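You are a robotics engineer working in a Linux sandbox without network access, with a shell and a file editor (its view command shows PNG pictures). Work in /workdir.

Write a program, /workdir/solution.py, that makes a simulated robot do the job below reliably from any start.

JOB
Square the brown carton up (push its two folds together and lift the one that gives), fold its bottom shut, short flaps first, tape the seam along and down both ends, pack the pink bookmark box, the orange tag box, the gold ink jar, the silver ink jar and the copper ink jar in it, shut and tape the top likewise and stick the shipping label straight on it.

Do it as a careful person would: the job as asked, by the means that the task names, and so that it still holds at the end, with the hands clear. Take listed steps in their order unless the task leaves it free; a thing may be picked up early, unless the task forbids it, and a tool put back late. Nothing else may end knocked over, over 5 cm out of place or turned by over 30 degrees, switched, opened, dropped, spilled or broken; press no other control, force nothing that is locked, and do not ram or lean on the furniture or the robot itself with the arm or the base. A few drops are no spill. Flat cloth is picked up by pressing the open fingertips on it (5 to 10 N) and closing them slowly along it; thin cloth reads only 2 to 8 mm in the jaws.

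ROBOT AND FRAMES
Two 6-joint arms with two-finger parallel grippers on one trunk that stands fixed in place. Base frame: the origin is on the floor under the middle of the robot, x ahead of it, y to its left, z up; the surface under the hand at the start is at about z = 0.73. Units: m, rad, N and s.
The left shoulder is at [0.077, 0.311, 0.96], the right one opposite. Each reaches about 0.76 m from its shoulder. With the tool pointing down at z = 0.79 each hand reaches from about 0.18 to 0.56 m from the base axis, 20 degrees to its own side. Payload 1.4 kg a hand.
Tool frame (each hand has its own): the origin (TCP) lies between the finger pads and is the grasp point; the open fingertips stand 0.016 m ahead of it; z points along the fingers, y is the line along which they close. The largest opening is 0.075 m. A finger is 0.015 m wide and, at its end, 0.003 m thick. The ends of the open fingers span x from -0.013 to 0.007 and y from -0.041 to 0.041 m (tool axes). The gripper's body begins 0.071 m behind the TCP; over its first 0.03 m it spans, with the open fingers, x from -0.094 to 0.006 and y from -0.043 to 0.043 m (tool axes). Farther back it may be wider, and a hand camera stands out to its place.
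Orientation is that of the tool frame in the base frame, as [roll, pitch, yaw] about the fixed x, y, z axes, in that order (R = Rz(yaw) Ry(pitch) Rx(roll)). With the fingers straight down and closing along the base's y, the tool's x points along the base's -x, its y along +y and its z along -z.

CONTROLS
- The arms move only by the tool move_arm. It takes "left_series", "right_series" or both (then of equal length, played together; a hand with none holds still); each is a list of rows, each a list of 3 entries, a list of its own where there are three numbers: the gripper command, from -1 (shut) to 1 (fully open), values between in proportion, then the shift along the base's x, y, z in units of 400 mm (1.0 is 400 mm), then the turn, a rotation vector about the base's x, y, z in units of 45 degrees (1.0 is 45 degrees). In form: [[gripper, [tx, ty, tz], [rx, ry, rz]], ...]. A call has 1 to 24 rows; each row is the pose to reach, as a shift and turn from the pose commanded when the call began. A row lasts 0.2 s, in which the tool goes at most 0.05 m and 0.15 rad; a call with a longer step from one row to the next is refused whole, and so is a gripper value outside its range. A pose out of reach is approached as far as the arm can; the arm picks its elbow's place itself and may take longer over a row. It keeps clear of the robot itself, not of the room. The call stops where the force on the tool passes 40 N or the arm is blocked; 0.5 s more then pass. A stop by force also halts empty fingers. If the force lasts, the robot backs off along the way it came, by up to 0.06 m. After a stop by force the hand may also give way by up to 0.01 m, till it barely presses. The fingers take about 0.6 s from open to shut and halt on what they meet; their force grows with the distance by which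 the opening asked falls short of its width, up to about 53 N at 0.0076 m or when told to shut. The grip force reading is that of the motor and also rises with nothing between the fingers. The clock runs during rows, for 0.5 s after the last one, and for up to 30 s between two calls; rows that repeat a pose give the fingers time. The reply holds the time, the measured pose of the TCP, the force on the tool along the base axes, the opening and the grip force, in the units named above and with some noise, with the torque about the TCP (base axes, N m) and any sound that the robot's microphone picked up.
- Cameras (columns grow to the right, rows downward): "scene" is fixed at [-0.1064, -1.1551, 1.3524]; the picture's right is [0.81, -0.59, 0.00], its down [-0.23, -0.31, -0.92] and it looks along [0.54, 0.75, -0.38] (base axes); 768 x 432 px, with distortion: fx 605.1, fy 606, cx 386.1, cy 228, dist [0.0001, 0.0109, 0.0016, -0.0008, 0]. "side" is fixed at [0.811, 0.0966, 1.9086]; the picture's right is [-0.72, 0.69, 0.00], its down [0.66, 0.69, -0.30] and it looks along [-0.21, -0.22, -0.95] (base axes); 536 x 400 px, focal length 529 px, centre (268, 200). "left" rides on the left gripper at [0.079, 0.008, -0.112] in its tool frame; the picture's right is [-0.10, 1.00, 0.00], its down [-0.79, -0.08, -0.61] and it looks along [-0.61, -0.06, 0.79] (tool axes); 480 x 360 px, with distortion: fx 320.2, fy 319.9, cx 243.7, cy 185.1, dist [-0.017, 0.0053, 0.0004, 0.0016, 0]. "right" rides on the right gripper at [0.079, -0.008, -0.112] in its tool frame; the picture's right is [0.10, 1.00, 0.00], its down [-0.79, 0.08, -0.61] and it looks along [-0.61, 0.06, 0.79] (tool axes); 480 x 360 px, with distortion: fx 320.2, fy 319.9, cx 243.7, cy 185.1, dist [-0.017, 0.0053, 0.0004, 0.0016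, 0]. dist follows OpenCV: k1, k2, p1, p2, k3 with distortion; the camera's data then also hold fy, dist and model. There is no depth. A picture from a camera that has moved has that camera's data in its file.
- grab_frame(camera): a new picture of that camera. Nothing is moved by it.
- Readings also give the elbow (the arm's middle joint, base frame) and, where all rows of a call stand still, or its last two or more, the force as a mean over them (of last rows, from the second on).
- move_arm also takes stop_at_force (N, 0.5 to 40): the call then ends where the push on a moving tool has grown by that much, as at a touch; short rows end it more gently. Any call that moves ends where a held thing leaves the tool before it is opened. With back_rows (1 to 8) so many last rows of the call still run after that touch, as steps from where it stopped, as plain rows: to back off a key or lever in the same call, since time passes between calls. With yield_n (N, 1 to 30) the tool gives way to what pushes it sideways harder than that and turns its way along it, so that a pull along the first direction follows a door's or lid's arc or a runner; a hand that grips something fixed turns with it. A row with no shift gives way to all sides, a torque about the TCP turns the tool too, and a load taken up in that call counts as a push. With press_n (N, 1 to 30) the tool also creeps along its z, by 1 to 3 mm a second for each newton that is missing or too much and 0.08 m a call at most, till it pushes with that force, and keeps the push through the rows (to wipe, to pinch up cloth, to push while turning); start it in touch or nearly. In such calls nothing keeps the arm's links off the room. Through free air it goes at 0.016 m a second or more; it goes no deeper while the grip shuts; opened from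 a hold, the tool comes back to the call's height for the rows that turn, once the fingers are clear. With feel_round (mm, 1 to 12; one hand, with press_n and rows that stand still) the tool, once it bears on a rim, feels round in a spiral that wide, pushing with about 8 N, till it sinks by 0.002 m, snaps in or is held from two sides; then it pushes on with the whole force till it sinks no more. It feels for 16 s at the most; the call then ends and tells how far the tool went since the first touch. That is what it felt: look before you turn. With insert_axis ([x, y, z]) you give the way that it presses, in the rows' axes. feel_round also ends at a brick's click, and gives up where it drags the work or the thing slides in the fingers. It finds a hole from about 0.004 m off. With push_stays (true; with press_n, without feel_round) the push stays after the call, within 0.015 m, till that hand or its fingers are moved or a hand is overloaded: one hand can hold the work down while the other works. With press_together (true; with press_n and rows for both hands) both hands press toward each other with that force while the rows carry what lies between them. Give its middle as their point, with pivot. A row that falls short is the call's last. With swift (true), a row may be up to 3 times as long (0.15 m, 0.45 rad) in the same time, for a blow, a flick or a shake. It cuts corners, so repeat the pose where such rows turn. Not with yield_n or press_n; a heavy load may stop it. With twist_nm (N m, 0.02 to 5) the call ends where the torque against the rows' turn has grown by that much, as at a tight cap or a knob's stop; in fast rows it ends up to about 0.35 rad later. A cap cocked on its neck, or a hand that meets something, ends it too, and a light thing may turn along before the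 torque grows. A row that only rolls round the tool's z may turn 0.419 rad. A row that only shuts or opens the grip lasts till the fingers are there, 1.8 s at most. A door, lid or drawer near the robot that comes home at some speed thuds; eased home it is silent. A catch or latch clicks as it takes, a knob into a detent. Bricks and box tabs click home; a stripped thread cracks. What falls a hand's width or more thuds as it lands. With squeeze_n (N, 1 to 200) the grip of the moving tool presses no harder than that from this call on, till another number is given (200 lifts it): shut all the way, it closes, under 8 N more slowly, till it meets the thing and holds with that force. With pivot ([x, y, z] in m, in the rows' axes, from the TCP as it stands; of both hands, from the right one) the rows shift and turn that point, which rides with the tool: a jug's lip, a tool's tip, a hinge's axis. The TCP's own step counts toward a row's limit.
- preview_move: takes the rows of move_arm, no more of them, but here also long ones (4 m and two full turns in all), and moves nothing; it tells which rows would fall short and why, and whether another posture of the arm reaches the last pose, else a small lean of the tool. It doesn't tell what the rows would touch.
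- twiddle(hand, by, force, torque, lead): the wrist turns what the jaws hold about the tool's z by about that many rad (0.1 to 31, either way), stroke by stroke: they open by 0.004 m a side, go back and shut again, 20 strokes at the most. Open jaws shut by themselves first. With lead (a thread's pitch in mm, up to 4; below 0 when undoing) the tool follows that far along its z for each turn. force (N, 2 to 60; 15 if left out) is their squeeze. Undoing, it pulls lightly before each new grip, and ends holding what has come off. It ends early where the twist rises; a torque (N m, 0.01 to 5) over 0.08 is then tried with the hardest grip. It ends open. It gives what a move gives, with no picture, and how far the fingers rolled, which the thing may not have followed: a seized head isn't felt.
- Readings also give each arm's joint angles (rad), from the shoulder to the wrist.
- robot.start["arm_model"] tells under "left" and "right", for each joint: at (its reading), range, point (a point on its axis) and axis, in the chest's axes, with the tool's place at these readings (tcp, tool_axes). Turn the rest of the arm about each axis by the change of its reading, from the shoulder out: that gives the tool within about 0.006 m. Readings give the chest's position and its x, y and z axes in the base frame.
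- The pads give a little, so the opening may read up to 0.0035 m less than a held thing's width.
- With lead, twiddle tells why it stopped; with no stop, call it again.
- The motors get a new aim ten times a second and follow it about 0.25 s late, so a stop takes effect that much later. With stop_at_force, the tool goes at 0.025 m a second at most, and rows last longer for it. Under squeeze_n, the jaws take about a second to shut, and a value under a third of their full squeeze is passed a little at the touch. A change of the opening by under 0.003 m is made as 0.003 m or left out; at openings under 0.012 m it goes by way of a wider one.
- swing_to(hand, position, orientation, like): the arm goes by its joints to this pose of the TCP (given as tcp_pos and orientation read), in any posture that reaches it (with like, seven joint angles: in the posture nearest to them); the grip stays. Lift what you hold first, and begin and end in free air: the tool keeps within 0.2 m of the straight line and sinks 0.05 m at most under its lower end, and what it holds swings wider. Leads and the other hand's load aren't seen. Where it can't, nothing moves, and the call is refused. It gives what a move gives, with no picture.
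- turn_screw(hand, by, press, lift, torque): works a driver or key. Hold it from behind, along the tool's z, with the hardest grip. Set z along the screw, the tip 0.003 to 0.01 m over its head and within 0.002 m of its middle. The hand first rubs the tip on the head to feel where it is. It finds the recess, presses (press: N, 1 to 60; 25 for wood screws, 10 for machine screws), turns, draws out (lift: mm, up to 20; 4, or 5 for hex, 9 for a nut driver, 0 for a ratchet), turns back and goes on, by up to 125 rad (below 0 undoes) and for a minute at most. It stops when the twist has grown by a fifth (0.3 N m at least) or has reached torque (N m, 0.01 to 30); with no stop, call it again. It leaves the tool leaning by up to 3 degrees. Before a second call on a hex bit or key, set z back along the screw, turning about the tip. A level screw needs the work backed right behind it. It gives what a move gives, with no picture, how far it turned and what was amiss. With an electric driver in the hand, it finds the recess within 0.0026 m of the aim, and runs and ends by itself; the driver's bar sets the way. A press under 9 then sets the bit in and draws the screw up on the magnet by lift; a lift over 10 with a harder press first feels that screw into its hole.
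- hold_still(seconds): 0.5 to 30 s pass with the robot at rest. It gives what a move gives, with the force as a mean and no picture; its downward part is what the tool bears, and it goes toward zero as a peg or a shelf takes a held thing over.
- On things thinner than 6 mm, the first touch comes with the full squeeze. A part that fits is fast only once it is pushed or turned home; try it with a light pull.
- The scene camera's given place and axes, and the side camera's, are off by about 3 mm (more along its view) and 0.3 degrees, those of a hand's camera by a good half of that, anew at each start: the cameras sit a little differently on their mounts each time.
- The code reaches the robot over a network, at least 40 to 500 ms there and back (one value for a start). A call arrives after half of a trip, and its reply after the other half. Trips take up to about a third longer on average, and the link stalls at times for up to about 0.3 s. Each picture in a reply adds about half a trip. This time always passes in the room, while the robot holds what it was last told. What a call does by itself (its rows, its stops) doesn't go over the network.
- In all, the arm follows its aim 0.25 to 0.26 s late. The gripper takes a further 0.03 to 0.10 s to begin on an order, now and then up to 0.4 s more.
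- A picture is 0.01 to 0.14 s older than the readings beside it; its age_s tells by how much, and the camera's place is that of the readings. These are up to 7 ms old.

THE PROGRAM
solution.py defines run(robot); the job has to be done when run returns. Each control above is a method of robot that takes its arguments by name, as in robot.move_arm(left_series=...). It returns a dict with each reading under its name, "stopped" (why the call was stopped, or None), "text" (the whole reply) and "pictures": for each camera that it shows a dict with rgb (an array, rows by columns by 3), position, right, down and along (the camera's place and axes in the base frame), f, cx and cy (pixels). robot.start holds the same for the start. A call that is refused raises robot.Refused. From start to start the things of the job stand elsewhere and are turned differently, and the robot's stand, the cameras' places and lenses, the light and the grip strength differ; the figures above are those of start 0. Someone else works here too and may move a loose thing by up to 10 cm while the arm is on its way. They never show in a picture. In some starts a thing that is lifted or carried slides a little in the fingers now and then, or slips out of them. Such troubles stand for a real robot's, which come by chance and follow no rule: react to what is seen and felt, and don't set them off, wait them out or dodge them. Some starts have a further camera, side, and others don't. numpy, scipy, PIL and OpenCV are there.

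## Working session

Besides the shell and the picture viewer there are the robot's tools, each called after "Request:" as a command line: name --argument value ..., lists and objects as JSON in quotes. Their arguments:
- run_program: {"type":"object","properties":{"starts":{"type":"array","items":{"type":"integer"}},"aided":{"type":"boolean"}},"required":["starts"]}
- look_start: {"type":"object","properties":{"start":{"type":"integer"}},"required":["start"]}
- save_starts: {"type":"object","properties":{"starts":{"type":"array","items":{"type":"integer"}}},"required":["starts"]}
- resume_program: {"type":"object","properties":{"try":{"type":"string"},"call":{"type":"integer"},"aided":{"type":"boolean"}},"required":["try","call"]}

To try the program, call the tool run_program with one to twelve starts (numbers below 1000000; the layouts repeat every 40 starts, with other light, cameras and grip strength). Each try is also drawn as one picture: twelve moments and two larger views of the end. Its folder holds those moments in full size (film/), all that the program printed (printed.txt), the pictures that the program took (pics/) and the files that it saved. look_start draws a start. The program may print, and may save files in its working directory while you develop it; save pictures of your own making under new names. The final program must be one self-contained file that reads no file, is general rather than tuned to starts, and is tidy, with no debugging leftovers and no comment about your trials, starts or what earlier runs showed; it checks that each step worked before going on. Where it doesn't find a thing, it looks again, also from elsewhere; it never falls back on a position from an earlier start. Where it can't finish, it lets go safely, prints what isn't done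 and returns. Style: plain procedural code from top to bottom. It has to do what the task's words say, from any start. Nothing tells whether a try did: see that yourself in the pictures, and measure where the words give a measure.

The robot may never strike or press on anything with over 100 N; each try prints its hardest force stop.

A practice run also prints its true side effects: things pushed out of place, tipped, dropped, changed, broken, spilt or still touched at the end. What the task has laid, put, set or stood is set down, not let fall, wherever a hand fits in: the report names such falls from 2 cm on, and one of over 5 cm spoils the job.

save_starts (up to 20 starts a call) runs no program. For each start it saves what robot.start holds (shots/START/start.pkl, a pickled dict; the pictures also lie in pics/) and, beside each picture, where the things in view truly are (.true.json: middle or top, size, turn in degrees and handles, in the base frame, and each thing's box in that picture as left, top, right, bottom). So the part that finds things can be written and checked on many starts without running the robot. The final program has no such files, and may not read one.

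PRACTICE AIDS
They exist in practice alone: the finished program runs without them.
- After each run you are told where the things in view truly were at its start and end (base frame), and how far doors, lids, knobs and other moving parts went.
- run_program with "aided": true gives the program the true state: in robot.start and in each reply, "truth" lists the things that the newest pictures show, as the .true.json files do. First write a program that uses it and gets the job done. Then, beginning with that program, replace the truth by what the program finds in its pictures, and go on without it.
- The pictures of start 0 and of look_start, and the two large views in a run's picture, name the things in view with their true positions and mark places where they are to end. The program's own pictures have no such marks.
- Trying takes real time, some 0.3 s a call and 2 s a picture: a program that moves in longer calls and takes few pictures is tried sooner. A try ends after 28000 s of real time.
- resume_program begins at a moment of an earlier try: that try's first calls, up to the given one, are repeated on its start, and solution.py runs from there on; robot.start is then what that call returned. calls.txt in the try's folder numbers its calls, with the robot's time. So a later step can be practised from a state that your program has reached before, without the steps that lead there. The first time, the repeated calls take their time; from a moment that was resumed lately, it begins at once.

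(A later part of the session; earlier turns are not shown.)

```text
truly, parts that move: brown carton left bottom flap turns from 90 (shut) to 0 (open) degrees: 0 at the start, -2.2 to 99.1 on the way, 89.7 at the end; brown carton left wall turns from 90 (shut) to 0 (open) degrees: 2 at the start, 2 to 135 on the way, 87.4 at the end; brown carton front bottom flap turns from 90 (shut) to 0 (open) degrees: 0 at the start, 0 to 90.3 on the way, 90 at the end; brown carton left top flap turns from 90 (shut) to 0 (open) degrees: 0 at the start, -1.3 to 172 on the way, 92.5 at the end; brown carton front top flap turns from 90 (shut) to 0 (open) degrees: 0 at the start, 0 to 90.3 on the way, 90.3 at the end; brown carton back bottom flap turns from 90 (shut) to 0 (open) degrees: 0 at the start, -2 to 90.3 on the way, 90 at the end; brown carton back wall turns from 90 (shut) to 0 (open) degrees: 178 at the start, 45 to 178 on the way, 92.6 at the end; brown carton right bottom flap turns from 90 (shut) to 0 (open) degrees: -0 at the start, -3.8 to 172 on the way, 89.7 at the end
While packing the orange tag box: the orange tag box does not go down.
The carton is packed, taped and labelled.

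start 400: the program ran to its end; ended at 1781 s after 947 calls; force stops 1, the hardest at 40 N; side effects: none; picture: runs/124_start400/film.png
truly, at the start (base frame, m): brown carton middle [0.503, -0.152, 0.732], turned -91.0 degrees; pink bookmark box middle [0.391, 0.108, 0.746], turned -94.0 degrees; brown carton inside top [0.459, -0.151, 0.808], turned -91.0 degrees; orange tag box middle [0.476, 0.102, 0.75], turned -94.0 degrees; gold ink jar middle [0.558, 0.16, 0.754], turned -94.0 degrees; silver ink jar middle [0.554, 0.096, 0.754], turned -94.0 degrees; copper ink jar middle [0.549, 0.032, 0.754], turned -94.0 degrees; shipping label middle [0.65, 0.035, 0.805], turned -85.0 degrees; brown carton front bottom flap middle [0.414, -0.151, 0.732], turned to 0.0 degrees (shut 90.0, open 0.0); brown carton back bottom flap middle [0.412, -0.301, 0.741], turned to 0.0 degrees (shut 90.0, open 0.0); brown carton left bottom flap middle [0.419, -0.116, 0.738], turned to 0.0 degrees (shut 90.0, open 0.0); brown carton right bottom flap middle [0.415, -0.336, 0.734], turned to -0.0 degrees (shut 90.0, open 0.0); brown carton back wall middle [0.501, -0.302, 0.741], turned to 178.0 degrees (shut 90.0, open 0.0); brown carton left wall middle [0.504, -0.117, 0.738], turned to 2.0 degrees (shut 90.0, open 0.0); brown carton right wall middle [0.5, -0.337, 0.734], turned to 2.0 degrees (shut 90.0, open 0.0); brown carton front top flap middle [0.592, -0.154, 0.732], turned to 0.0 degrees (shut 90.0, open 0.0)
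truly, at the end (base frame, m): brown carton middle [0.507, -0.146, 0.782], turned -45.0 degrees; orange tag box middle [0.46, -0.249, 0.753], turned 133.0 degrees; copper ink jar middle [0.478, -0.261, 0.789], turned -177.0 degrees; shipping label middle [0.65, 0.035, 0.805], turned -85.0 degrees; brown carton back top flap middle [0.42, -0.233, 0.856], turned to 53.2 degrees (shut 90.0, open 0.0); brown carton back wall middle [0.398, -0.255, 0.782], turned to 90.0 degrees (shut 90.0, open 0.0); brown carton right top flap middle [0.505, -0.253, 0.831], turned to 87.2 degrees (shut 90.0, open 0.0); brown carton right wall middle [0.532, -0.28, 0.782], turned to 90.0 degrees (shut 90.0, open 0.0); brown carton front top flap middle [0.486, -0.168, 0.857], turned to 51.9 degrees (shut 90.0, open 0.0); brown carton left top flap middle [0.401, -0.149, 0.828], turned to 92.2 degrees (shut 90.0, open 0.0); brown carton back bottom flap middle [0.425, -0.228, 0.732], turned to 90.0 degrees (shut 90.0, open 0.0); brown carton left wall middle [0.374, -0.122, 0.782], turned to 90.0 degrees (shut 90.0, open 0.0); order tray middle [0.471, 0.107, 0.735], turned -94.0 degrees; red tape gun middle [0.567, -0.658, 0.759], turned 71.0 degrees; orange t-shirt middle [0.701, 0.353, 0.766], its own corners (two of the hem, then the upper outer ends) [[0.705, 0.274, 0.735], [0.697, 0.346, 0.735], [0.799, 0.402, 0.735], [0.624, 0.298, 0.735]], the middle of its top edge [0.724, 0.437, 0.739], 21% lying open; shirt basket middle [0.71, 0.35, 0.772], turned 0.0 degrees
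truly, parts that move: brown carton front bottom flap turns from 90 (shut) to 0 (open) degrees: 0 at the start, -0.7 to 90.3 on the way, 90 at the end; brown carton back bottom flap turns from 90 (shut) to 0 (open) degrees: 0 at the start, -4.5 to 90.3 on the way, 90 at the end; brown carton left bottom flap turns from 90 (shut) to 0 (open) degrees: 0 at the start, -0.4 to 107.6 on the way, 89.7 at the end; brown carton right bottom flap turns from 90 (shut) to 0 (open) degrees: -0 at the start, -5.1 to 172 on the way, 89.7 at the end; brown carton back wall turns from 90 (shut) to 0 (open) degrees: 178 at the start, 45 to 178 on the way, 90 at the end; brown carton left wall turns from 90 (shut) to 0 (open) degrees: 2 at the start, 2 to 135 on the way, 90 at the end; brown carton right wall turns from 90 (shut) to 0 (open) degrees: 2 at the start, 2 to 135 on the way, 90 at the end; brown carton front top flap turns from 90 (shut) to 0 (open) degrees: 0 at the start, -2.1 to 90.3 on the way, 51.9 at the end
While squaring the carton up: the fold does not give.
While packing the gold ink jar: the gold ink jar slipped from the fingers.
While shutting and taping the top: the tape gun slipped from the fingers.
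While shutting and taping the top: the right arm was stopped on its way.
While shutting and taping the top: the fingers missed the tape gun.
While shutting and taping the top: the fingers missed the tape gun.
While shutting and taping the top: the fingers missed the tape gun.
While shutting and taping the top: the fingers missed the tape gun.
Not done: shutting and taping the top; taking the label; laying the label on; pressing the label on; putting the tape gun back.

start 404: the program ran to its end; ended at 1737 s after 924 calls; force stops 0; side effects: none; picture: runs/124_start404/film.png
truly, at the start (base frame, m): brown carton middle [0.41, -0.155, 0.732], turned -90.0 degrees; pink bookmark box middle [0.335, 0.105, 0.746], turned -90.0 degrees; brown carton inside top [0.365, -0.155, 0.808], turned -90.0 degrees; orange tag box middle [0.42, 0.105, 0.75], turned -90.0 degrees; gold ink jar middle [0.498, 0.169, 0.754], turned -90.0 degrees; silver ink jar middle [0.498, 0.105, 0.754], turned -90.0 degrees; copper ink jar middle [0.498, 0.041, 0.754], turned -90.0 degrees; shipping label middle [0.627, 0.04, 0.805], turned -90.0 degrees; brown carton left bottom flap middle [0.325, -0.12, 0.738], turned to 0.0 degrees (shut 90.0, open 0.0); brown carton front bottom flap middle [0.321, -0.155, 0.732], turned to 0.0 degrees (shut 90.0, open 0.0); brown carton left wall middle [0.41, -0.12, 0.738], turned to 2.0 degrees (shut 90.0, open 0.0); order tray middle [0.415, 0.105, 0.735], turned -90.0 degrees; brown carton back bottom flap middle [0.321, -0.305, 0.741], turned to 0.0 degrees (shut 90.0, open 0.0); brown carton back wall middle [0.41, -0.305, 0.741], turned to 178.0 degrees (shut 90.0, open 0.0); brown carton left top flap middle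 [0.495, -0.12, 0.738], turned to 0.0 degrees (shut 90.0, open 0.0); brown carton right bottom flap middle [0.325, -0.34, 0.734], turned to -0.0 degrees (shut 90.0, open 0.0)
truly, at the end (base frame, m): brown carton middle [0.493, -0.15, 0.782], turned -46.0 degrees; pink bookmark box middle [0.475, -0.192, 0.749], turned -46.0 degrees; brown carton inside top [0.437, -0.203, 0.738], turned -46.0 degrees; orange tag box middle [0.431, -0.241, 0.753], turned -53.0 degrees; gold ink jar middle [0.505, -0.234, 0.781], turned -172.0 degrees; silver ink jar middle [0.474, -0.2, 0.781], turned 60.0 degrees; copper ink jar middle [0.459, -0.266, 0.789], turned -158.0 degrees; shipping label middle [0.461, -0.187, 0.835], turned -137.0 degrees; brown carton back top flap middle [0.41, -0.23, 0.833], turned to 90.1 degrees (shut 90.0, open 0.0); brown carton right top flap middle [0.488, -0.257, 0.829], turned to 89.9 degrees (shut 90.0, open 0.0); brown carton back wall middle [0.382, -0.257, 0.782], turned to 90.5 degrees (shut 90.0, open 0.0); red tape gun middle [0.471, -0.554, 0.759], turned 9.0 degrees; brown carton right wall middle [0.515, -0.284, 0.782], turned to 89.5 degrees (shut 90.0, open 0.0); brown carton front top flap middle [0.465, -0.176, 0.833], turned to 90.2 degrees (shut 90.0, open 0.0); brown carton left top flap middle [0.387, -0.15, 0.827], turned to 92.7 degrees (shut 90.0, open 0.0); brown carton back bottom flap middle [0.41, -0.23, 0.732], turned to 90.0 degrees (shut 90.0, open 0.0)
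truly, parts that move: brown carton left bottom flap turns from 90 (shut) to 0 (open) degrees: 0 at the start, -1.9 to 99.3 on the way, 89.7 at the end; brown carton front bottom flap turns from 90 (shut) to 0 (open) degrees: 0 at the start, 0 to 90.3 on the way, 90 at the end; brown carton left wall turns from 90 (shut) to 0 (open) degrees: 2 at the start, 2 to 135 on the way, 89.5 at the end; brown carton back bottom flap turns from 90 (shut) to 0 (open) degrees: 0 at the start, -4.6 to 90.3 on the way, 90 at the end; brown carton back wall turns from 90 (shut) to 0 (open) degrees: 178 at the start, 45 to 178 on the way, 90.5 at the end; brown carton left top flap turns from 90 (shut) to 0 (open) degrees: 0 at the start, -3.5 to 172 on the way, 92.7 at the end; brown carton right bottom flap turns from 90 (shut) to 0 (open) degrees: -0 at the start, -5.1 to 172 on the way, 89.8 at the end; brown carton front top flap turns from 90 (shut) to 0 (open) degrees: 0 at the start, 0 to 90.3 on the way, 90.2 at the end
While packing the gold ink jar: the gold ink jar slipped from the fingers.
The carton is packed, taped and labelled.

start 405: the program ran to its end; ended at 1933 s after 1043 calls; force stops 0; side effects: none; picture: runs/124_start405/film.png
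truly, at the start (base frame, m): brown carton middle [0.422, -0.149, 0.732], turned -81.0 degrees; pink bookmark box middle [0.39, 0.114, 0.746], turned -92.0 degrees; brown carton inside top [0.378, -0.156, 0.808], turned -81.0 degrees; orange tag box middle [0.475, 0.111, 0.75], turned -92.0 degrees; gold ink jar middle [0.555, 0.172, 0.754], turned -92.0 degrees; silver ink jar middle [0.553, 0.108, 0.754], turned -92.0 degrees; copper ink jar middle [0.55, 0.044, 0.754], turned -92.0 degrees; shipping label middle [0.677, 0.04, 0.805], turned -90.0 degrees; brown carton left bottom flap middle [0.332, -0.128, 0.738], turned to 0.0 degrees (shut 90.0, open 0.0); brown carton front bottom flap middle [0.334, -0.163, 0.732], turned to 0.0 degrees (shut 90.0, open 0.0); brown carton left wall middle [0.416, -0.114, 0.738], turned to 2.0 degrees (shut 90.0, open 0.0); brown carton left top flap middle [0.5, -0.101, 0.738], turned to 0.0 degrees (shut 90.0, open 0.0); brown carton back bottom flap middle [0.358, -0.311, 0.741], turned to 0.0 degrees (shut 90.0, open 0.0); brown carton front top flap middle [0.51, -0.135, 0.732], turned to 0.0 degrees (shut 90.0, open 0.0); brown carton back wall middle [0.446, -0.297, 0.741], turned to 178.0 degrees (shut 90.0, open 0.0); brown carton right bottom flap middle [0.368, -0.345, 0.734], turned to -0.0 degrees (shut 90.0, open 0.0)
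truly, at the end (base frame, m): brown carton middle [0.508, -0.154, 0.782], turned -46.0 degrees; pink bookmark box middle [0.492, -0.193, 0.749], turned 133.0 degrees; orange tag box middle [0.457, -0.255, 0.753], turned 133.0 degrees; gold ink jar middle [0.527, -0.244, 0.781], turned 84.0 degrees; silver ink jar middle [0.488, -0.202, 0.781], turned 117.0 degrees; copper ink jar middle [0.473, -0.269, 0.789], turned -176.0 degrees; shipping label middle [0.469, -0.187, 0.835], turned -136.0 degrees; brown carton back top flap middle [0.422, -0.232, 0.833], turned to 90.1 degrees (shut 90.0, open 0.0); brown carton back wall middle [0.395, -0.258, 0.782], turned to 88.7 degrees (shut 90.0, open 0.0); brown carton right top flap middle [0.503, -0.258, 0.829], turned to 89.9 degrees (shut 90.0, open 0.0); brown carton right wall middle [0.529, -0.286, 0.782], turned to 91.3 degrees (shut 90.0, open 0.0); red tape gun middle [0.526, -0.53, 0.759], turned -1.0 degrees; brown carton front top flap middle [0.48, -0.18, 0.833], turned to 90.2 degrees (shut 90.0, open 0.0); brown carton left top flap middle [0.399, -0.154, 0.828], turned to 91.4 degrees (shut 90.0, open 0.0); brown carton back bottom flap middle [0.422, -0.232, 0.732], turned to 90.0 degrees (shut 90.0, open 0.0); brown carton right bottom flap middle [0.503, -0.258, 0.735], turned to 89.7 degrees (shut 90.0, open 0.0)
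truly, parts that move: brown carton left bottom flap turns from 90 (shut) to 0 (open) degrees: 0 at the start, -0.1 to 105.7 on the way, 89.7 at the end; brown carton front bottom flap turns from 90 (shut) to 0 (open) degrees: 0 at the start, 0 to 90.3 on the way, 90 at the end; brown carton left wall turns from 90 (shut) to 0 (open) degrees: 2 at the start, 2 to 135 on the way, 91.3 at the end; brown carton left top flap turns from 90 (shut) to 0 (open) degrees: 0 at the start, -5.2 to 172 on the way, 91.4 at the end; brown carton back bottom flap turns from 90 (shut) to 0 (open) degrees: 0 at the start, -2.4 to 90 on the way, 90 at the end; brown carton front top flap turns from 90 (shut) to 0 (open) degrees: 0 at the start, -1.9 to 90.3 on the way, 90.2 at the end; brown carton back wall turns from 90 (shut) to 0 (open) degrees: 178 at the start, 45 to 178 on the way, 88.7 at the end; brown carton right bottom flap turns from 90 (shut) to 0 (open) degrees: -0 at the start, -5.6 to 172 on the way, 89.7 at the end
While shutting and taping the bottom: the left arm does not get where it should.
While shutting and taping the bottom: the flap does not fold.
While packing the orange tag box: the orange tag box was moved.
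The carton is packed, taped and labelled.

start 407: the program ran to its end; ended at 1889 s after 982 calls; force stops 0; side effects: none; picture: runs/124_start407/film.png
truly, at the start (base frame, m): brown carton middle [0.464, -0.151, 0.732], turned -102.0 degrees; pink bookmark box middle [0.335, 0.105, 0.746], turned -90.0 degrees; brown carton inside top [0.42, -0.142, 0.808], turned -102.0 degrees; orange tag box middle [0.42, 0.105, 0.75], turned -90.0 degrees; gold ink jar middle [0.498, 0.169, 0.754], turned -90.0 degrees; silver ink jar middle [0.498, 0.105, 0.754], turned -90.0 degrees; copper ink jar middle [0.498, 0.041, 0.754], turned -90.0 degrees; shipping label middle [0.627, 0.04, 0.805], turned -90.0 degrees; brown carton left bottom flap middle [0.388, -0.099, 0.738], turned to 0.0 degrees (shut 90.0, open 0.0); brown carton front bottom flap middle [0.377, -0.133, 0.732], turned to 0.0 degrees (shut 90.0, open 0.0); brown carton left wall middle [0.471, -0.116, 0.738], turned to 2.0 degrees (shut 90.0, open 0.0); brown carton back bottom flap middle [0.347, -0.28, 0.741], turned to 0.0 degrees (shut 90.0, open 0.0); brown carton right bottom flap middle [0.344, -0.315, 0.734], turned to -0.0 degrees (shut 90.0, open 0.0); brown carton back wall middle [0.434, -0.298, 0.741], turned to 178.0 degrees (shut 90.0, open 0.0); brown carton left top flap middle [0.554, -0.133, 0.738], turned to 0.0 degrees (shut 90.0, open 0.0); order tray middle [0.415, 0.105, 0.735], turned -90.0 degrees
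truly, at the end (base frame, m): brown carton middle [0.489, -0.142, 0.782], turned -47.0 degrees; pink bookmark box middle [0.475, -0.181, 0.749], turned -47.0 degrees; orange tag box middle [0.441, -0.242, 0.753], turned -48.0 degrees; gold ink jar middle [0.51, -0.231, 0.781], turned -142.0 degrees; silver ink jar middle [0.474, -0.193, 0.781], turned 55.0 degrees; copper ink jar middle [0.459, -0.26, 0.789], turned -159.0 degrees; shipping label middle [0.461, -0.176, 0.835], turned -135.0 degrees; brown carton back top flap middle [0.407, -0.223, 0.833], turned to 89.9 degrees (shut 90.0, open 0.0); brown carton right top flap middle [0.484, -0.25, 0.829], turned to 89.9 degrees (shut 90.0, open 0.0); brown carton back wall middle [0.379, -0.249, 0.782], turned to 91.6 degrees (shut 90.0, open 0.0); red tape gun middle [0.477, -0.551, 0.759], turned 9.0 degrees; brown carton right wall middle [0.51, -0.278, 0.782], turned to 88.4 degrees (shut 90.0, open 0.0); brown carton front top flap middle [0.461, -0.168, 0.833], turned to 90.2 degrees (shut 90.0, open 0.0); brown carton left top flap middle [0.385, -0.141, 0.828], turned to 92.1 degrees (shut 90.0, open 0.0); brown carton back bottom flap middle [0.407, -0.223, 0.732], turned to 90.0 degrees (shut 90.0, open 0.0); brown carton right bottom flap middle [0.484, -0.25, 0.735], turned to 89.7 degrees (shut 90.0, open 0.0)
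truly, parts that move: brown carton left bottom flap turns from 90 (shut) to 0 (open) degrees: 0 at the start, 0 to 94 on the way, 89.7 at the end; brown carton front bottom flap turns from 90 (shut) to 0 (open) degrees: 0 at the start, -1.7 to 90.3 on the way, 90 at the end; brown carton left wall turns from 90 (shut) to 0 (open) degrees: 2 at the start, 2 to 135 on the way, 88.4 at the end; brown carton back bottom flap turns from 90 (shut) to 0 (open) degrees: 0 at the start, -2 to 90.3 on the way, 90 at the end; brown carton right bottom flap turns from 90 (shut) to 0 (open) degrees: -0 at the start, -4.1 to 172 on the way, 89.7 at the end; brown carton back wall turns from 90 (shut) to 0 (open) degrees: 178 at the start, 45 to 178 on the way, 91.6 at the end; brown carton left top flap turns from 90 (shut) to 0 (open) degrees: 0 at the start, -2 to 172 on the way, 92.1 at the end; brown carton back top flap turns from 90 (shut) to 0 (open) degrees: 0 at the start, -1.8 to 90.2 on the way, 89.9 at the end
While shutting and taping the bottom: the tape tore.
While packing the copper ink jar: the copper ink jar was moved.
The carton is packed, taped and labelled.

start 408: the program ran to its end; ended at 1985 s after 890 calls; force stops 0; side effects: none; picture: runs/124_start408/film.png
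truly, at the start (base frame, m): brown carton middle [0.433, -0.097, 0.732], turned -64.0 degrees; pink bookmark box middle [0.385, 0.155, 0.746], turned -90.0 degrees; brown carton inside top [0.393, -0.116, 0.808], turned -64.0 degrees; orange tag box middle [0.47, 0.155, 0.75], turned -90.0 degrees; gold ink jar middle [0.548, 0.219, 0.754], turned -90.0 degrees; silver ink jar middle [0.548, 0.155, 0.754], turned -90.0 degrees; copper ink jar middle [0.548, 0.091, 0.754], turned -90.0 degrees; shipping label middle [0.677, 0.09, 0.805], turned -90.0 degrees; brown carton left bottom flap middle [0.341, -0.102, 0.738], turned to 0.0 degrees (shut 90.0, open 0.0); brown carton front bottom flap middle [0.353, -0.136, 0.732], turned to 0.0 degrees (shut 90.0, open 0.0); brown carton left wall middle [0.417, -0.065, 0.738], turned to 2.0 degrees (shut 90.0, open 0.0); brown carton back bottom flap middle [0.419, -0.27, 0.741], turned to 0.0 degrees (shut 90.0, open 0.0); order tray middle [0.465, 0.155, 0.735], turned -90.0 degrees; brown carton left top flap middle [0.493, -0.028, 0.738], turned to 0.0 degrees (shut 90.0, open 0.0); brown carton back wall middle [0.499, -0.231, 0.741], turned to 178.0 degrees (shut 90.0, open 0.0); brown carton right bottom flap middle [0.438, -0.3, 0.734], turned to -0.0 degrees (shut 90.0, open 0.0)
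truly, at the end (base frame, m): pink bookmark box middle [0.488, -0.198, 0.749], turned -48.0 degrees; brown carton inside top [0.441, -0.209, 0.738], turned -47.0 degrees; orange tag box middle [0.446, -0.253, 0.753], turned -51.0 degrees; gold ink jar middle [0.513, -0.245, 0.781], turned 96.0 degrees; silver ink jar middle [0.477, -0.207, 0.781], turned 133.0 degrees; copper ink jar middle [0.465, -0.278, 0.789], turned 170.0 degrees; shipping label middle [0.466, -0.189, 0.835], turned -135.0 degrees; brown carton back top flap middle [0.414, -0.238, 0.833], turned to 90.0 degrees (shut 90.0, open 0.0); brown carton back wall middle [0.386, -0.264, 0.782], turned to 91.1 degrees (shut 90.0, open 0.0); brown carton right top flap middle [0.491, -0.265, 0.829], turned to 89.9 degrees (shut 90.0, open 0.0); brown carton right wall middle [0.518, -0.292, 0.782], turned to 88.9 degrees (shut 90.0, open 0.0); red tape gun middle [0.519, -0.528, 0.759], turned 14.0 degrees; brown carton front top flap middle [0.469, -0.183, 0.833], turned to 90.2 degrees (shut 90.0, open 0.0); brown carton left top flap middle [0.392, -0.156, 0.827], turned to 93.8 degrees (shut 90.0, open 0.0); brown carton back bottom flap middle [0.414, -0.238, 0.732], turned to 90.0 degrees (shut 90.0, open 0.0); order tray middle [0.465, 0.155, 0.735], turned -90.0 degrees
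truly, parts that move: brown carton left bottom flap turns from 90 (shut) to 0 (open) degrees: 0 at the start, -1.3 to 97.4 on the way, 89.7 at the end; brown carton front bottom flap turns from 90 (shut) to 0 (open) degrees: 0 at the start, 0 to 90.3 on the way, 90 at the end; brown carton left wall turns from 90 (shut) to 0 (open) degrees: 2 at the start, 2 to 135 on the way, 88.9 at the end; brown carton back bottom flap turns from 90 (shut) to 0 (open) degrees: 0 at the start, -4.5 to 90.2 on the way, 90 at the end; brown carton left top flap turns from 90 (shut) to 0 (open) degrees: 0 at the start, -4.7 to 172 on the way, 93.8 at the end; brown carton back wall turns from 90 (shut) to 0 (open) degrees: 178 at the start, 45 to 178 on the way, 91.1 at the end; brown carton right bottom flap turns from 90 (shut) to 0 (open) degrees: -0 at the start, -1 to 172 on the way, 91.7 at the end; brown carton front top flap turns from 90 (shut) to 0 (open) degrees: 0 at the start, 0 to 90.3 on the way, 90.2 at the end
The carton is packed, taped and labelled.

start 409: the program ran to its end; ended at 1735 s after 935 calls; force stops 0; side effects: none; picture: runs/124_start409/film.png
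truly, at the start (base frame, m): brown carton middle [0.491, -0.144, 0.732], turned -88.0 degrees; pink bookmark box middle [0.393, 0.133, 0.746], turned -88.0 degrees; brown carton inside top [0.446, -0.146, 0.808], turned -88.0 degrees; orange tag box middle [0.478, 0.136, 0.75], turned -88.0 degrees; gold ink jar middle [0.554, 0.203, 0.754], turned -88.0 degrees; silver ink jar middle [0.556, 0.139, 0.754], turned -88.0 degrees; copper ink jar middle [0.558, 0.075, 0.754], turned -88.0 degrees; shipping label middle [0.649, 0.086, 0.805], turned -90.0 degrees; brown carton left bottom flap middle [0.404, -0.113, 0.738], turned to 0.0 degrees (shut 90.0, open 0.0); brown carton front bottom flap middle [0.402, -0.148, 0.732], turned to 0.0 degrees (shut 90.0, open 0.0); order tray middle [0.473, 0.136, 0.735], turned -88.0 degrees; brown carton left wall middle [0.489, -0.109, 0.738], turned to 2.0 degrees (shut 90.0, open 0.0); brown carton back bottom flap middle [0.408, -0.298, 0.741], turned to 0.0 degrees (shut 90.0, open 0.0); brown carton right bottom flap middle [0.413, -0.333, 0.734], turned to -0.0 degrees (shut 90.0, open 0.0); brown carton back wall middle [0.497, -0.294, 0.741], turned to 178.0 degrees (shut 90.0, open 0.0); brown carton left top flap middle [0.574, -0.106, 0.738], turned to 0.0 degrees (shut 90.0, open 0.0)
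truly, at the end (base frame, m): brown carton middle [0.51, -0.151, 0.782], turned -47.0 degrees; pink bookmark box middle [0.497, -0.196, 0.749], turned -49.0 degrees; brown carton inside top [0.454, -0.204, 0.738], turned -47.0 degrees; orange tag box middle [0.466, -0.248, 0.764], turned 132.0 degrees; gold ink jar middle [0.528, -0.236, 0.781], turned 83.0 degrees; shipping label middle [0.48, -0.186, 0.835], turned -138.0 degrees; brown carton back top flap middle [0.426, -0.231, 0.833], turned to 90.0 degrees (shut 90.0, open 0.0); brown carton back wall middle [0.398, -0.257, 0.782], turned to 90.4 degrees (shut 90.0, open 0.0); brown carton right top flap middle [0.504, -0.258, 0.829], turned to 89.9 degrees (shut 90.0, open 0.0); red tape gun middle [0.516, -0.532, 0.759], turned 15.0 degrees; brown carton right wall middle [0.53, -0.286, 0.782], turned to 89.6 degrees (shut 90.0, open 0.0); brown carton front top flap middle [0.482, -0.177, 0.833], turned to 90.2 degrees (shut 90.0, open 0.0); brown carton left top flap middle [0.404, -0.15, 0.828], turned to 92.1 degrees (shut 90.0, open 0.0); brown carton back bottom flap middle [0.426, -0.231, 0.732], turned to 90.0 degrees (shut 90.0, open 0.0); brown carton right bottom flap middle [0.504, -0.258, 0.735], turned to 89.7 degrees (shut 90.0, open 0.0); order tray middle [0.473, 0.136, 0.735], turned -88.0 degrees
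truly, parts that move: brown carton left bottom flap turns from 90 (shut) to 0 (open) degrees: 0 at the start, -1.1 to 98.1 on the way, 89.7 at the end; brown carton front bottom flap turns from 90 (shut) to 0 (open) degrees: 0 at the start, -0.6 to 90.3 on the way, 90 at the end; brown carton left wall turns from 90 (shut) to 0 (open) degrees: 2 at the start, 2 to 135 on the way, 89.6 at the end; brown carton back bottom flap turns from 90 (shut) to 0 (open) degrees: 0 at the start, -2.7 to 90.3 on the way, 90 at the end; brown carton right bottom flap turns from 90 (shut) to 0 (open) degrees: -0 at the start, -1.8 to 172 on the way, 89.7 at the end; brown carton back wall turns from 90 (shut) to 0 (open) degrees: 178 at the start, 45 to 178 on the way, 90.4 at the end; brown carton left top flap turns from 90 (shut) to 0 (open) degrees: 0 at the start, -5.3 to 172 on the way, 92.1 at the end; brown carton right wall turns from 90 (shut) to 0 (open) degrees: 2 at the start, 2 to 135 on the way, 89.6 at the end
While packing the pink bookmark box: the pink bookmark box was moved.
The carton is packed, taped and labelled.

start 410: the program ran to its end; ended at 1786 s after 932 calls; force stops 0; side effects: none; picture: runs/124_start410/film.png
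truly, at the start (base frame, m): brown carton middle [0.409, -0.17, 0.732], turned -84.0 degrees; pink bookmark box middle [0.343, 0.115, 0.746], turned -91.0 degrees; brown carton inside top [0.365, -0.174, 0.808], turned -84.0 degrees; orange tag box middle [0.428, 0.114, 0.75], turned -91.0 degrees; gold ink jar middle [0.507, 0.176, 0.754], turned -91.0 degrees; silver ink jar middle [0.506, 0.112, 0.754], turned -91.0 degrees; copper ink jar middle [0.505, 0.048, 0.754], turned -91.0 degrees; shipping label middle [0.64, 0.039, 0.805], turned -92.0 degrees; brown carton left bottom flap middle [0.321, -0.143, 0.738], turned to 0.0 degrees (shut 90.0, open 0.0); brown carton front bottom flap middle [0.321, -0.179, 0.732], turned to 0.0 degrees (shut 90.0, open 0.0); brown carton left wall middle [0.406, -0.135, 0.738], turned to 2.0 degrees (shut 90.0, open 0.0); brown carton left top flap middle [0.49, -0.127, 0.738], turned to 0.0 degrees (shut 90.0, open 0.0); brown carton front top flap middle [0.498, -0.161, 0.732], turned to 0.0 degrees (shut 90.0, open 0.0); brown carton back bottom flap middle [0.335, -0.328, 0.741], turned to 0.0 degrees (shut 90.0, open 0.0); brown carton back wall middle [0.424, -0.319, 0.741], turned to 178.0 degrees (shut 90.0, open 0.0); brown carton right bottom flap middle [0.343, -0.362, 0.734], turned to -0.0 degrees (shut 90.0, open 0.0)
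truly, at the end (base frame, m): pink bookmark box middle [0.468, -0.189, 0.749], turned 133.0 degrees; brown carton inside top [0.428, -0.208, 0.738], turned -47.0 degrees; orange tag box middle [0.433, -0.252, 0.753], turned 132.0 degrees; gold ink jar middle [0.5, -0.244, 0.781], turned 127.0 degrees; silver ink jar middle [0.465, -0.206, 0.781], turned 118.0 degrees; copper ink jar middle [0.448, -0.271, 0.789], turned -175.0 degrees; shipping label middle [0.452, -0.19, 0.835], turned -138.0 degrees; brown carton back top flap middle [0.399, -0.233, 0.833], turned to 90.0 degrees (shut 90.0, open 0.0); brown carton right top flap middle [0.478, -0.261, 0.829], turned to 89.9 degrees (shut 90.0, open 0.0); brown carton back wall middle [0.371, -0.259, 0.782], turned to 89.9 degrees (shut 90.0, open 0.0); brown carton right wall middle [0.504, -0.29, 0.782], turned to 90.1 degrees (shut 90.0, open 0.0); red tape gun middle [0.464, -0.572, 0.759], turned 1.0 degrees; brown carton front top flap middle [0.456, -0.181, 0.833], turned to 90.3 degrees (shut 90.0, open 0.0); brown carton left top flap middle [0.377, -0.153, 0.827], turned to 92.8 degrees (shut 90.0, open 0.0); brown carton back bottom flap middle [0.399, -0.233, 0.732], turned to 90.0 degrees (shut 90.0, open 0.0); orange t-shirt middle [0.651, 0.353, 0.766], its own corners (two of the hem, then the upper outer ends) [[0.655, 0.274, 0.735], [0.647, 0.346, 0.735], [0.749, 0.402, 0.735], [0.574, 0.298, 0.735]], the middle of its top edge [0.674, 0.437, 0.739], 21% lying open
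truly, parts that move: brown carton left bottom flap turns from 90 (shut) to 0 (open) degrees: 0 at the start, -1.5 to 99.6 on the way, 89.7 at the end; brown carton front bottom flap turns from 90 (shut) to 0 (open) degrees: 0 at the start, 0 to 90.3 on the way, 90 at the end; brown carton left wall turns from 90 (shut) to 0 (open) degrees: 2 at the start, 2 to 135 on the way, 90.1 at the end; brown carton left top flap turns from 90 (shut) to 0 (open) degrees: 0 at the start, -4.1 to 172 on the way, 92.8 at the end; brown carton front top flap turns from 90 (shut) to 0 (open) degrees: 0 at the start, 0 to 90.3 on the way, 90.3 at the end; brown carton back bottom flap turns from 90 (shut) to 0 (open) degrees: 0 at the start, -1.6 to 90.3 on the way, 90 at the end; brown carton back wall turns from 90 (shut) to 0 (open) degrees: 178 at the start, 45 to 178 on the way, 89.9 at the end; brown carton right bottom flap turns from 90 (shut) to 0 (open) degrees: -0 at the start, -4.3 to 172 on the way, 89.7 at the end
While squaring the carton up: the fold does not give.
The carton is packed, taped and labelled.

start 411: the program ran to its end; ended at 2028 s after 1136 calls; force stops 0; side effects: none; picture: runs/124_start411/film.png
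truly, at the start (base frame, m): brown carton middle [0.324, -0.244, 0.732], turned -78.0 degrees; pink bookmark box middle [0.289, 0.049, 0.746], turned -93.0 degrees; brown carton inside top [0.28, -0.253, 0.808], turned -78.0 degrees; orange tag box middle [0.374, 0.044, 0.75], turned -93.0 degrees; gold ink jar middle [0.455, 0.103, 0.754], turned -93.0 degrees; silver ink jar middle [0.452, 0.039, 0.754], turned -93.0 degrees; copper ink jar middle [0.448, -0.025, 0.754], turned -93.0 degrees; shipping label middle [0.566, -0.001, 0.805], turned -104.0 degrees; brown carton left wall middle [0.317, -0.21, 0.738], turned to 2.0 degrees (shut 90.0, open 0.0); brown carton left bottom flap middle [0.234, -0.227, 0.738], turned to 0.0 degrees (shut 90.0, open 0.0); brown carton front bottom flap middle [0.237, -0.263, 0.732], turned to 0.0 degrees (shut 90.0, open 0.0); brown carton left top flap middle [0.4, -0.192, 0.738], turned to 0.0 degrees (shut 90.0, open 0.0); brown carton front top flap middle [0.411, -0.226, 0.732], turned to 0.0 degrees (shut 90.0, open 0.0); brown carton back wall middle [0.355, -0.391, 0.741], turned to 178.0 degrees (shut 90.0, open 0.0); brown carton back bottom flap middle [0.268, -0.409, 0.741], turned to 0.0 degrees (shut 90.0, open 0.0); brown carton back top flap middle [0.442, -0.373, 0.741], turned to 0.0 degrees (shut 90.0, open 0.0)
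truly, at the end (base frame, m): brown carton middle [0.505, -0.175, 0.782], turned -55.0 degrees; shipping label middle [0.467, -0.207, 0.835], turned -145.0 degrees; brown carton back top flap middle [0.414, -0.245, 0.833], turned to 89.9 degrees (shut 90.0, open 0.0); brown carton right top flap middle [0.485, -0.282, 0.829], turned to 89.9 degrees (shut 90.0, open 0.0); brown carton back wall middle [0.382, -0.267, 0.782], turned to 92.2 degrees (shut 90.0, open 0.0); brown carton right wall middle [0.508, -0.313, 0.782], turned to 87.8 degrees (shut 90.0, open 0.0); brown carton front top flap middle [0.474, -0.197, 0.833], turned to 90.2 degrees (shut 90.0, open 0.0); red tape gun middle [0.429, -0.618, 0.759], turned 10.0 degrees; brown carton left top flap middle [0.403, -0.16, 0.828], turned to 92.2 degrees (shut 90.0, open 0.0); orange t-shirt middle [0.601, 0.303, 0.766], its own corners (two of the hem, then the upper outer ends) [[0.605, 0.224, 0.735], [0.597, 0.296, 0.735], [0.699, 0.352, 0.735], [0.524, 0.248, 0.735]], the middle of its top edge [0.624, 0.387, 0.739], 21% lying open; brown carton back bottom flap middle [0.414, -0.245, 0.732], turned to 90.0 degrees (shut 90.0, open 0.0); shirt basket middle [0.61, 0.3, 0.772], turned 0.0 degrees; order tray middle [0.369, 0.044, 0.735], turned -93.0 degrees
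truly, parts that move: brown carton left wall turns from 90 (shut) to 0 (open) degrees: 2 at the start, 2 to 135 on the way, 87.8 at the end; brown carton left bottom flap turns from 90 (shut) to 0 (open) degrees: 0 at the start, -0.4 to 98.2 on the way, 89.7 at the end; brown carton front bottom flap turns from 90 (shut) to 0 (open) degrees: 0 at the start, 0 to 90.3 on the way, 90 at the end; brown carton left top flap turns from 90 (shut) to 0 (open) degrees: 0 at the start, -3.4 to 172 on the way, 92.2 at the end; brown carton front top flap turns from 90 (shut) to 0 (open) degrees: 0 at the start, 0 to 90.3 on the way, 90.2 at the end; brown carton back wall turns from 90 (shut) to 0 (open) degrees: 178 at the start, 45 to 178 on the way, 92.2 at the end; brown carton back bottom flap turns from 90 (shut) to 0 (open) degrees: 0 at the start, -7.6 to 90 on the way, 90 at the end; brown carton back top flap turns from 90 (shut) to 0 (open) degrees: 0 at the start, -2.6 to 90.1 on the way, 89.9 at the end
While squaring the carton up: the fold does not give.
While shutting and taping the bottom: the tape gun slipped from the fingers.
While packing the gold ink jar: the gold ink jar slipped from the fingers.
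While packing the gold ink jar: the gold ink jar was moved.
While shutting and taping the top: the carton is not as it should be.
While shutting and taping the top: the carton is not as it should be.
While shutting and taping the top: the carton is not as it should be.
While shutting and taping the top: the carton is not as it should be.
While putting the tape gun back: the right arm was stopped on its way.
The carton is packed, taped and labelled.

start 412: the program ran to its end; ended at 1978 s after 961 calls; force stops 0; side effects: none; picture: runs/124_start412/film.png
truly, at the start (base frame, m): brown carton middle [0.498, -0.062, 0.732], turned -77.0 degrees; pink bookmark box middle [0.433, 0.177, 0.746], turned -86.0 degrees; brown carton inside top [0.454, -0.072, 0.808], turned -77.0 degrees; orange tag box middle [0.518, 0.183, 0.75], turned -86.0 degrees; gold ink jar middle [0.592, 0.252, 0.754], turned -86.0 degrees; silver ink jar middle [0.596, 0.188, 0.754], turned -86.0 degrees; copper ink jar middle [0.6, 0.124, 0.754], turned -86.0 degrees; shipping label middle [0.707, 0.145, 0.805], turned -105.0 degrees; brown carton left bottom flap middle [0.407, -0.047, 0.738], turned to 0.0 degrees (shut 90.0, open 0.0); brown carton front bottom flap middle [0.411, -0.082, 0.732], turned to 0.0 degrees (shut 90.0, open 0.0); brown carton back bottom flap middle [0.445, -0.228, 0.741], turned to 0.0 degrees (shut 90.0, open 0.0); brown carton left wall middle [0.49, -0.028, 0.738], turned to 2.0 degrees (shut 90.0, open 0.0); order tray middle [0.513, 0.182, 0.735], turned -86.0 degrees; brown carton right bottom flap middle [0.457, -0.261, 0.734], turned to -0.0 degrees (shut 90.0, open 0.0); brown carton back wall middle [0.532, -0.208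, 0.741], turned to 178.0 degrees (shut 90.0, open 0.0); brown carton right wall middle [0.54, -0.242, 0.734], turned to 2.0 degrees (shut 90.0, open 0.0)
truly, at the end (base frame, m): brown carton middle [0.509, -0.146, 0.782], turned -50.0 degrees; pink bookmark box middle [0.493, -0.191, 0.749], turned -50.0 degrees; orange tag box middle [0.455, -0.25, 0.753], turned -49.0 degrees; gold ink jar middle [0.52, -0.235, 0.781], turned 130.0 degrees; copper ink jar middle [0.469, -0.263, 0.789], turned 113.0 degrees; shipping label middle [0.473, -0.177, 0.836], turned -139.0 degrees; brown carton back top flap middle [0.424, -0.224, 0.834], turned to 88.9 degrees (shut 90.0, open 0.0); brown carton right top flap middle [0.499, -0.255, 0.829], turned to 89.7 degrees (shut 90.0, open 0.0); brown carton back wall middle [0.395, -0.249, 0.782], turned to 91.7 degrees (shut 90.0, open 0.0); brown carton right wall middle [0.524, -0.283, 0.782], turned to 88.3 degrees (shut 90.0, open 0.0); red tape gun middle [0.557, -0.426, 0.759], turned -2.0 degrees; brown carton front top flap middle [0.48, -0.171, 0.833], turned to 90.0 degrees (shut 90.0, open 0.0); brown carton left top flap middle [0.405, -0.141, 0.827], turned to 92.7 degrees (shut 90.0, open 0.0); brown carton back bottom flap middle [0.424, -0.224, 0.732], turned to 90.0 degrees (shut 90.0, open 0.0); order tray middle [0.513, 0.182, 0.735], turned -86.0 degrees; brown carton right bottom flap middle [0.499, -0.255, 0.735], turned to 89.7 degrees (shut 90.0, open 0.0)
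truly, parts that move: brown carton left bottom flap turns from 90 (shut) to 0 (open) degrees: 0 at the start, -0.4 to 95 on the way, 89.7 at the end; brown carton front bottom flap turns from 90 (shut) to 0 (open) degrees: 0 at the start, -0.9 to 90.3 on the way, 90 at the end; brown carton back bottom flap turns from 90 (shut) to 0 (open) degrees: 0 at the start, -0.8 to 90.3 on the way, 90 at the end; brown carton left wall turns from 90 (shut) to 0 (open) degrees: 2 at the start, 2 to 135 on the way, 88.3 at the end; brown carton right bottom flap turns from 90 (shut) to 0 (open) degrees: -0 at the start, -4.7 to 172 on the way, 89.7 at the end; brown carton back wall turns from 90 (shut) to 0 (open) degrees: 178 at the start, 45 to 178 on the way, 91.7 at the end; brown carton right wall turns from 90 (shut) to 0 (open) degrees: 2 at the start, 2 to 135 on the way, 88.3 at the end; brown carton left top flap turns from 90 (shut) to 0 (open) degrees: 0 at the start, -4.2 to 172 on the way, 92.7 at the end
While packing the orange tag box: the orange tag box was moved.
While packing the orange tag box: the orange tag box does not go down.
The carton is packed, taped and labelled.
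```

```bash
cd /workdir && grep -n -E "STEP|TROUBLE|MARK|see #|packed" runs/124_start411/log.txt | sed -n '/packing the copper/,/taking the label/p' | sed -E 's/\. /  /g; s/\.\]/]/g; s/ +/ /g; s/\[ /[/g' | cut -c1-190
```

```text
957:STEP packing the copper ink jar 632 1167.7
961: see #635 0 ['sc', 'le'] found 0.79 [428 -230 783] yaw 131 open 88 [90 90 90 90 2 1 1 -1] ERR [0 -5 -0] rot [0 -0 0] open 0 flaps [90 90 90 90 1 1 1 -2]
977: see #647 0 ['sc'] found 0.68 [428 -231 783] yaw 132 open 88 [90 90 90 90 2 1 2 -1] ERR [0 -7 -0] rot [0 -0 0] open 0 flaps [90 90 90 90 1 1 1 -2]
988:packed copper (array([51., -25., 7]), 0.79, 1, -71.6896600193808)
989:MARK packing the copper ink jar 658
990:STEP shutting and taping the top 658 1212.2
994: see #661 0 ['sc', 'le'] found 0.80 [428 -230 783] yaw 131 open 88 [90 90 90 90 2 1 1 -1] ERR [0 -5 -0] rot [0 -0 0] open 0 flaps [90 90 90 90 1 1 1 -2]
1016: see #680 0 ['sc'] found 0.26 [431 -231 783] yaw 130 open 90 [90 90 90 90 2 61 1 0] ERR [1 -9 0] rot [0 -0 0] open 2 flaps [90 90 90 90 1 64 1 -2]
1017: see #681 1 ['sc', 'si'] found 0.63 [430 -228 783] yaw 131 open 90 [90 90 90 90 1 61 2 2] ERR [-0 -5 0] rot [0 -0 1] open 2 flaps [90 90 90 90 1 64 1 -2]
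1034: see #695 0 ['sc', 'le'] found 0.64 [431 -229 783] yaw 128 open 90 [90 90 90 90 2 88 2 2] ERR [0 -7 0] rot [0 -0 0] open 2 flaps [90 90 90 90 1 92 1 -1]
1037:MARK creased 697
1061: see #719 0 ['sc'] found 0.20 [431 -227 783] yaw 126 open 90 [90 90 90 90 3 88 2 98] ERR [1 -9 0] rot [-0 0 -0] open 2 flaps [90 90 90 90 1 92 1 95]
1062: see #720 1 ['sc', 'si'] found 0.54 [429 -224 783] yaw 128 open 90 [90 90 90 90 2 88 2 98] ERR [-1 -6 0] rot [-0 0 1] open 2 flaps [90 90 90 90 1 92 1 95]
1063:TROUBLE 720 the carton is not as it should be
1073:STEP shutting and taping the top 727 1316.1
1082: see #733 0 ['sc', 'le', 'ri'] found 0.59 [432 -228 783] yaw 128 open 90 [90 90 90 90 -1 96 5 58] ERR [1 -7 0] rot [0 -0 0] open 2 flaps [90 90 90 90 1 92 1 56]
1083: see #734 1 ['sc', 'le', 'ri', 'si'] found 0.84 [431 -226 783] yaw 128 open 88 [90 90 90 90 2 96 2 55] ERR [0 -5 0] rot [0 -0 0] open 1 flaps [90 90 90 90 1 92 1 56]
1089: see #738 0 ['sc', 'le'] found 0.76 [430 -226 783] yaw 128 open 88 [90 90 90 90 2 96 3 55] ERR [-0 -5 0] rot [0 -0 -0] open 1 flaps [90 90 90 90 1 92 1 56]
1092:MARK creased 740
1114: see #760 0 ['sc'] found 0.22 [434 -227 783] yaw 126 open 90 [90 90 90 90 3 96 3 98] ERR [0 -8 0] rot [-0 0 -0] open 2 flaps [90 90 90 90 1 92 1 96]
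1115: see #761 1 ['sc', 'si'] found 0.56 [433 -224 783] yaw 127 open 90 [90 90 90 90 3 96 3 98] ERR [-1 -5 0] rot [-0 0 1] open 2 flaps [90 90 90 90 1 92 1 96]
1116:TROUBLE 761 the carton is not as it should be
1126:STEP shutting and taping the top 768 1383.3
1135: see #774 0 ['sc', 'le', 'ri'] found 0.56 [435 -229 783] yaw 127 open 90 [90 90 90 90 -1 96 5 76] ERR [1 -7 0] rot [0 -0 -0] open 2 flaps [90 90 90 90 1 92 1 56]
1136: see #775 1 ['sc', 'le', 'ri', 'si'] found 0.82 [434 -226 783] yaw 127 open 88 [90 90 90 90 2 96 2 56] ERR [0 -5 0] rot [0 -0 1] open 1 flaps [90 90 90 90 1 92 1 56]
1142: see #779 0 ['sc', 'le'] found 0.74 [434 -226 783] yaw 127 open 88 [90 90 90 90 2 96 1 56] ERR [-0 -5 0] rot [0 -0 0] open 1 flaps [90 90 90 90 1 92 1 56]
1145:MARK creased 781
1165: see #799 0 ['sc'] found 0.26 [437 -228 783] yaw 125 open 90 [90 90 90 90 3 96 2 98] ERR [0 -9 0] rot [-0 0 0] open 2 flaps [90 90 90 90 1 92 1 95]
1166: see #800 1 ['sc', 'si'] found 0.56 [435 -225 783] yaw 126 open 90 [90 90 90 90 2 96 2 98] ERR [-1 -6 0] rot [-0 0 1] open 2 flaps [90 90 90 90 1 92 1 95]
1167:TROUBLE 800 the carton is not as it should be
1177:STEP shutting and taping the top 807 1451.2
1186: see #813 0 ['sc', 'le', 'ri'] found 0.60 [437 -227 783] yaw 126 open 89 [90 90 90 90 -0 96 4 58] ERR [1 -7 0] rot [0 -0 0] open 2 flaps [90 90 90 90 1 92 1 57]
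1187: see #814 1 ['sc', 'le', 'ri', 'si'] found 0.82 [437 -226 783] yaw 126 open 89 [90 90 90 90 2 96 2 56] ERR [-0 -5 0] rot [0 -0 0] open 1 flaps [90 90 90 90 1 92 1 57]
1193: see #818 0 ['sc', 'le'] found 0.75 [436 -226 783] yaw 126 open 88 [90 90 90 90 2 96 2 56] ERR [-0 -5 0] rot [0 -0 0] open 1 flaps [90 90 90 90 1 92 1 57]
1196:MARK creased 820
1218: see #840 0 ['sc'] found 0.27 [441 -228 783] yaw 124 open 90 [90 90 90 90 3 96 2 98] ERR [0 -8 0] rot [-0 0 0] open 2 flaps [90 90 90 90 1 92 1 93]
1219: see #841 1 ['sc', 'si'] found 0.55 [439 -225 783] yaw 125 open 90 [90 90 90 90 3 96 2 98] ERR [-1 -6 0] rot [-0 0 1] open 2 flaps [90 90 90 90 1 92 1 93]
1220:TROUBLE 841 the carton is not as it should be
1230:STEP shutting and taping the top 848 1521.4
1239: see #854 0 ['sc', 'le', 'ri'] found 0.58 [442 -228 783] yaw 125 open 89 [90 90 90 90 -1 96 5 59] ERR [1 -6 0] rot [0 -0 -0] open 2 flaps [90 90 90 90 1 92 1 57]
1240: see #855 1 ['sc', 'le', 'ri', 'si'] found 0.82 [441 -227 783] yaw 126 open 88 [90 90 90 90 2 96 2 56] ERR [-0 -5 0] rot [0 -0 0] open 1 flaps [90 90 90 90 1 92 1 57]
1246: see #859 0 ['sc', 'le'] found 0.75 [440 -227 783] yaw 125 open 88 [90 90 90 90 2 96 2 56] ERR [-1 -5 0] rot [0 -0 -0] open 1 flaps [90 90 90 90 1 92 1 57]
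1249:MARK creased 861
1270: see #880 0 ['sc'] found 0.29 [445 -229 783] yaw 124 open 90 [90 90 90 90 3 96 2 98] ERR [0 -8 0] rot [0 0 0] open 2 flaps [90 90 90 90 1 92 1 94]
1271: see #881 1 ['sc', 'si'] found 0.58 [444 -227 783] yaw 125 open 90 [90 90 90 90 3 96 1 98] ERR [-0 -6 0] rot [-0 0 1] open 2 flaps [90 90 90 90 1 92 1 94]
1296: see #905 0 ['sc', 'ri'] found 0.73 [445 -230 783] yaw 124 open 90 [90 90 90 90 86 90 -0 90] ERR [1 -9 0] rot [-0 -0 -0] open 2 flaps [90 90 90 90 86 92 1 89]
1305: see #912 0 ['sc'] found 0.70 [444 -225 783] yaw 124 open 90 [90 90 90 90 90 90 -2 90] ERR [-0 -4 0] rot [-0 -0 -1] open 2 flaps [90 90 90 90 90 92 1 90]
1306:MARK first 913
1329: see #934 0 ['sc'] found 0.73 [443 -225 783] yaw 124 open 90 [90 90 90 90 90 90 46 90] ERR [-0 -4 0] rot [-0 0 -0] open 2 flaps [90 90 90 90 90 92 45 90]
1347: see #946 0 ['sc', 'ri'] found 0.85 [444 -223 783] yaw 124 open 89 [90 90 90 90 88 90 92 112] ERR [0 -2 0] rot [-0 -0 -0] open 1 flaps [90 90 90 90 90 92 88 90]
1348:MARK shut 947
1412:MARK steady 984
1469: see #1014 0 ['sc', 'le'] found 0.82 [443 -225 783] yaw 124 open 89 [90 90 90 90 90 90 90 90] ERR [-1 -4 1] rot [-0 -0 -0] open 1 flaps [90 90 90 90 90 92 90 90]
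1488:MARK shutting and taping the top 1025
1489:STEP taking the label 1025 1817.0
```

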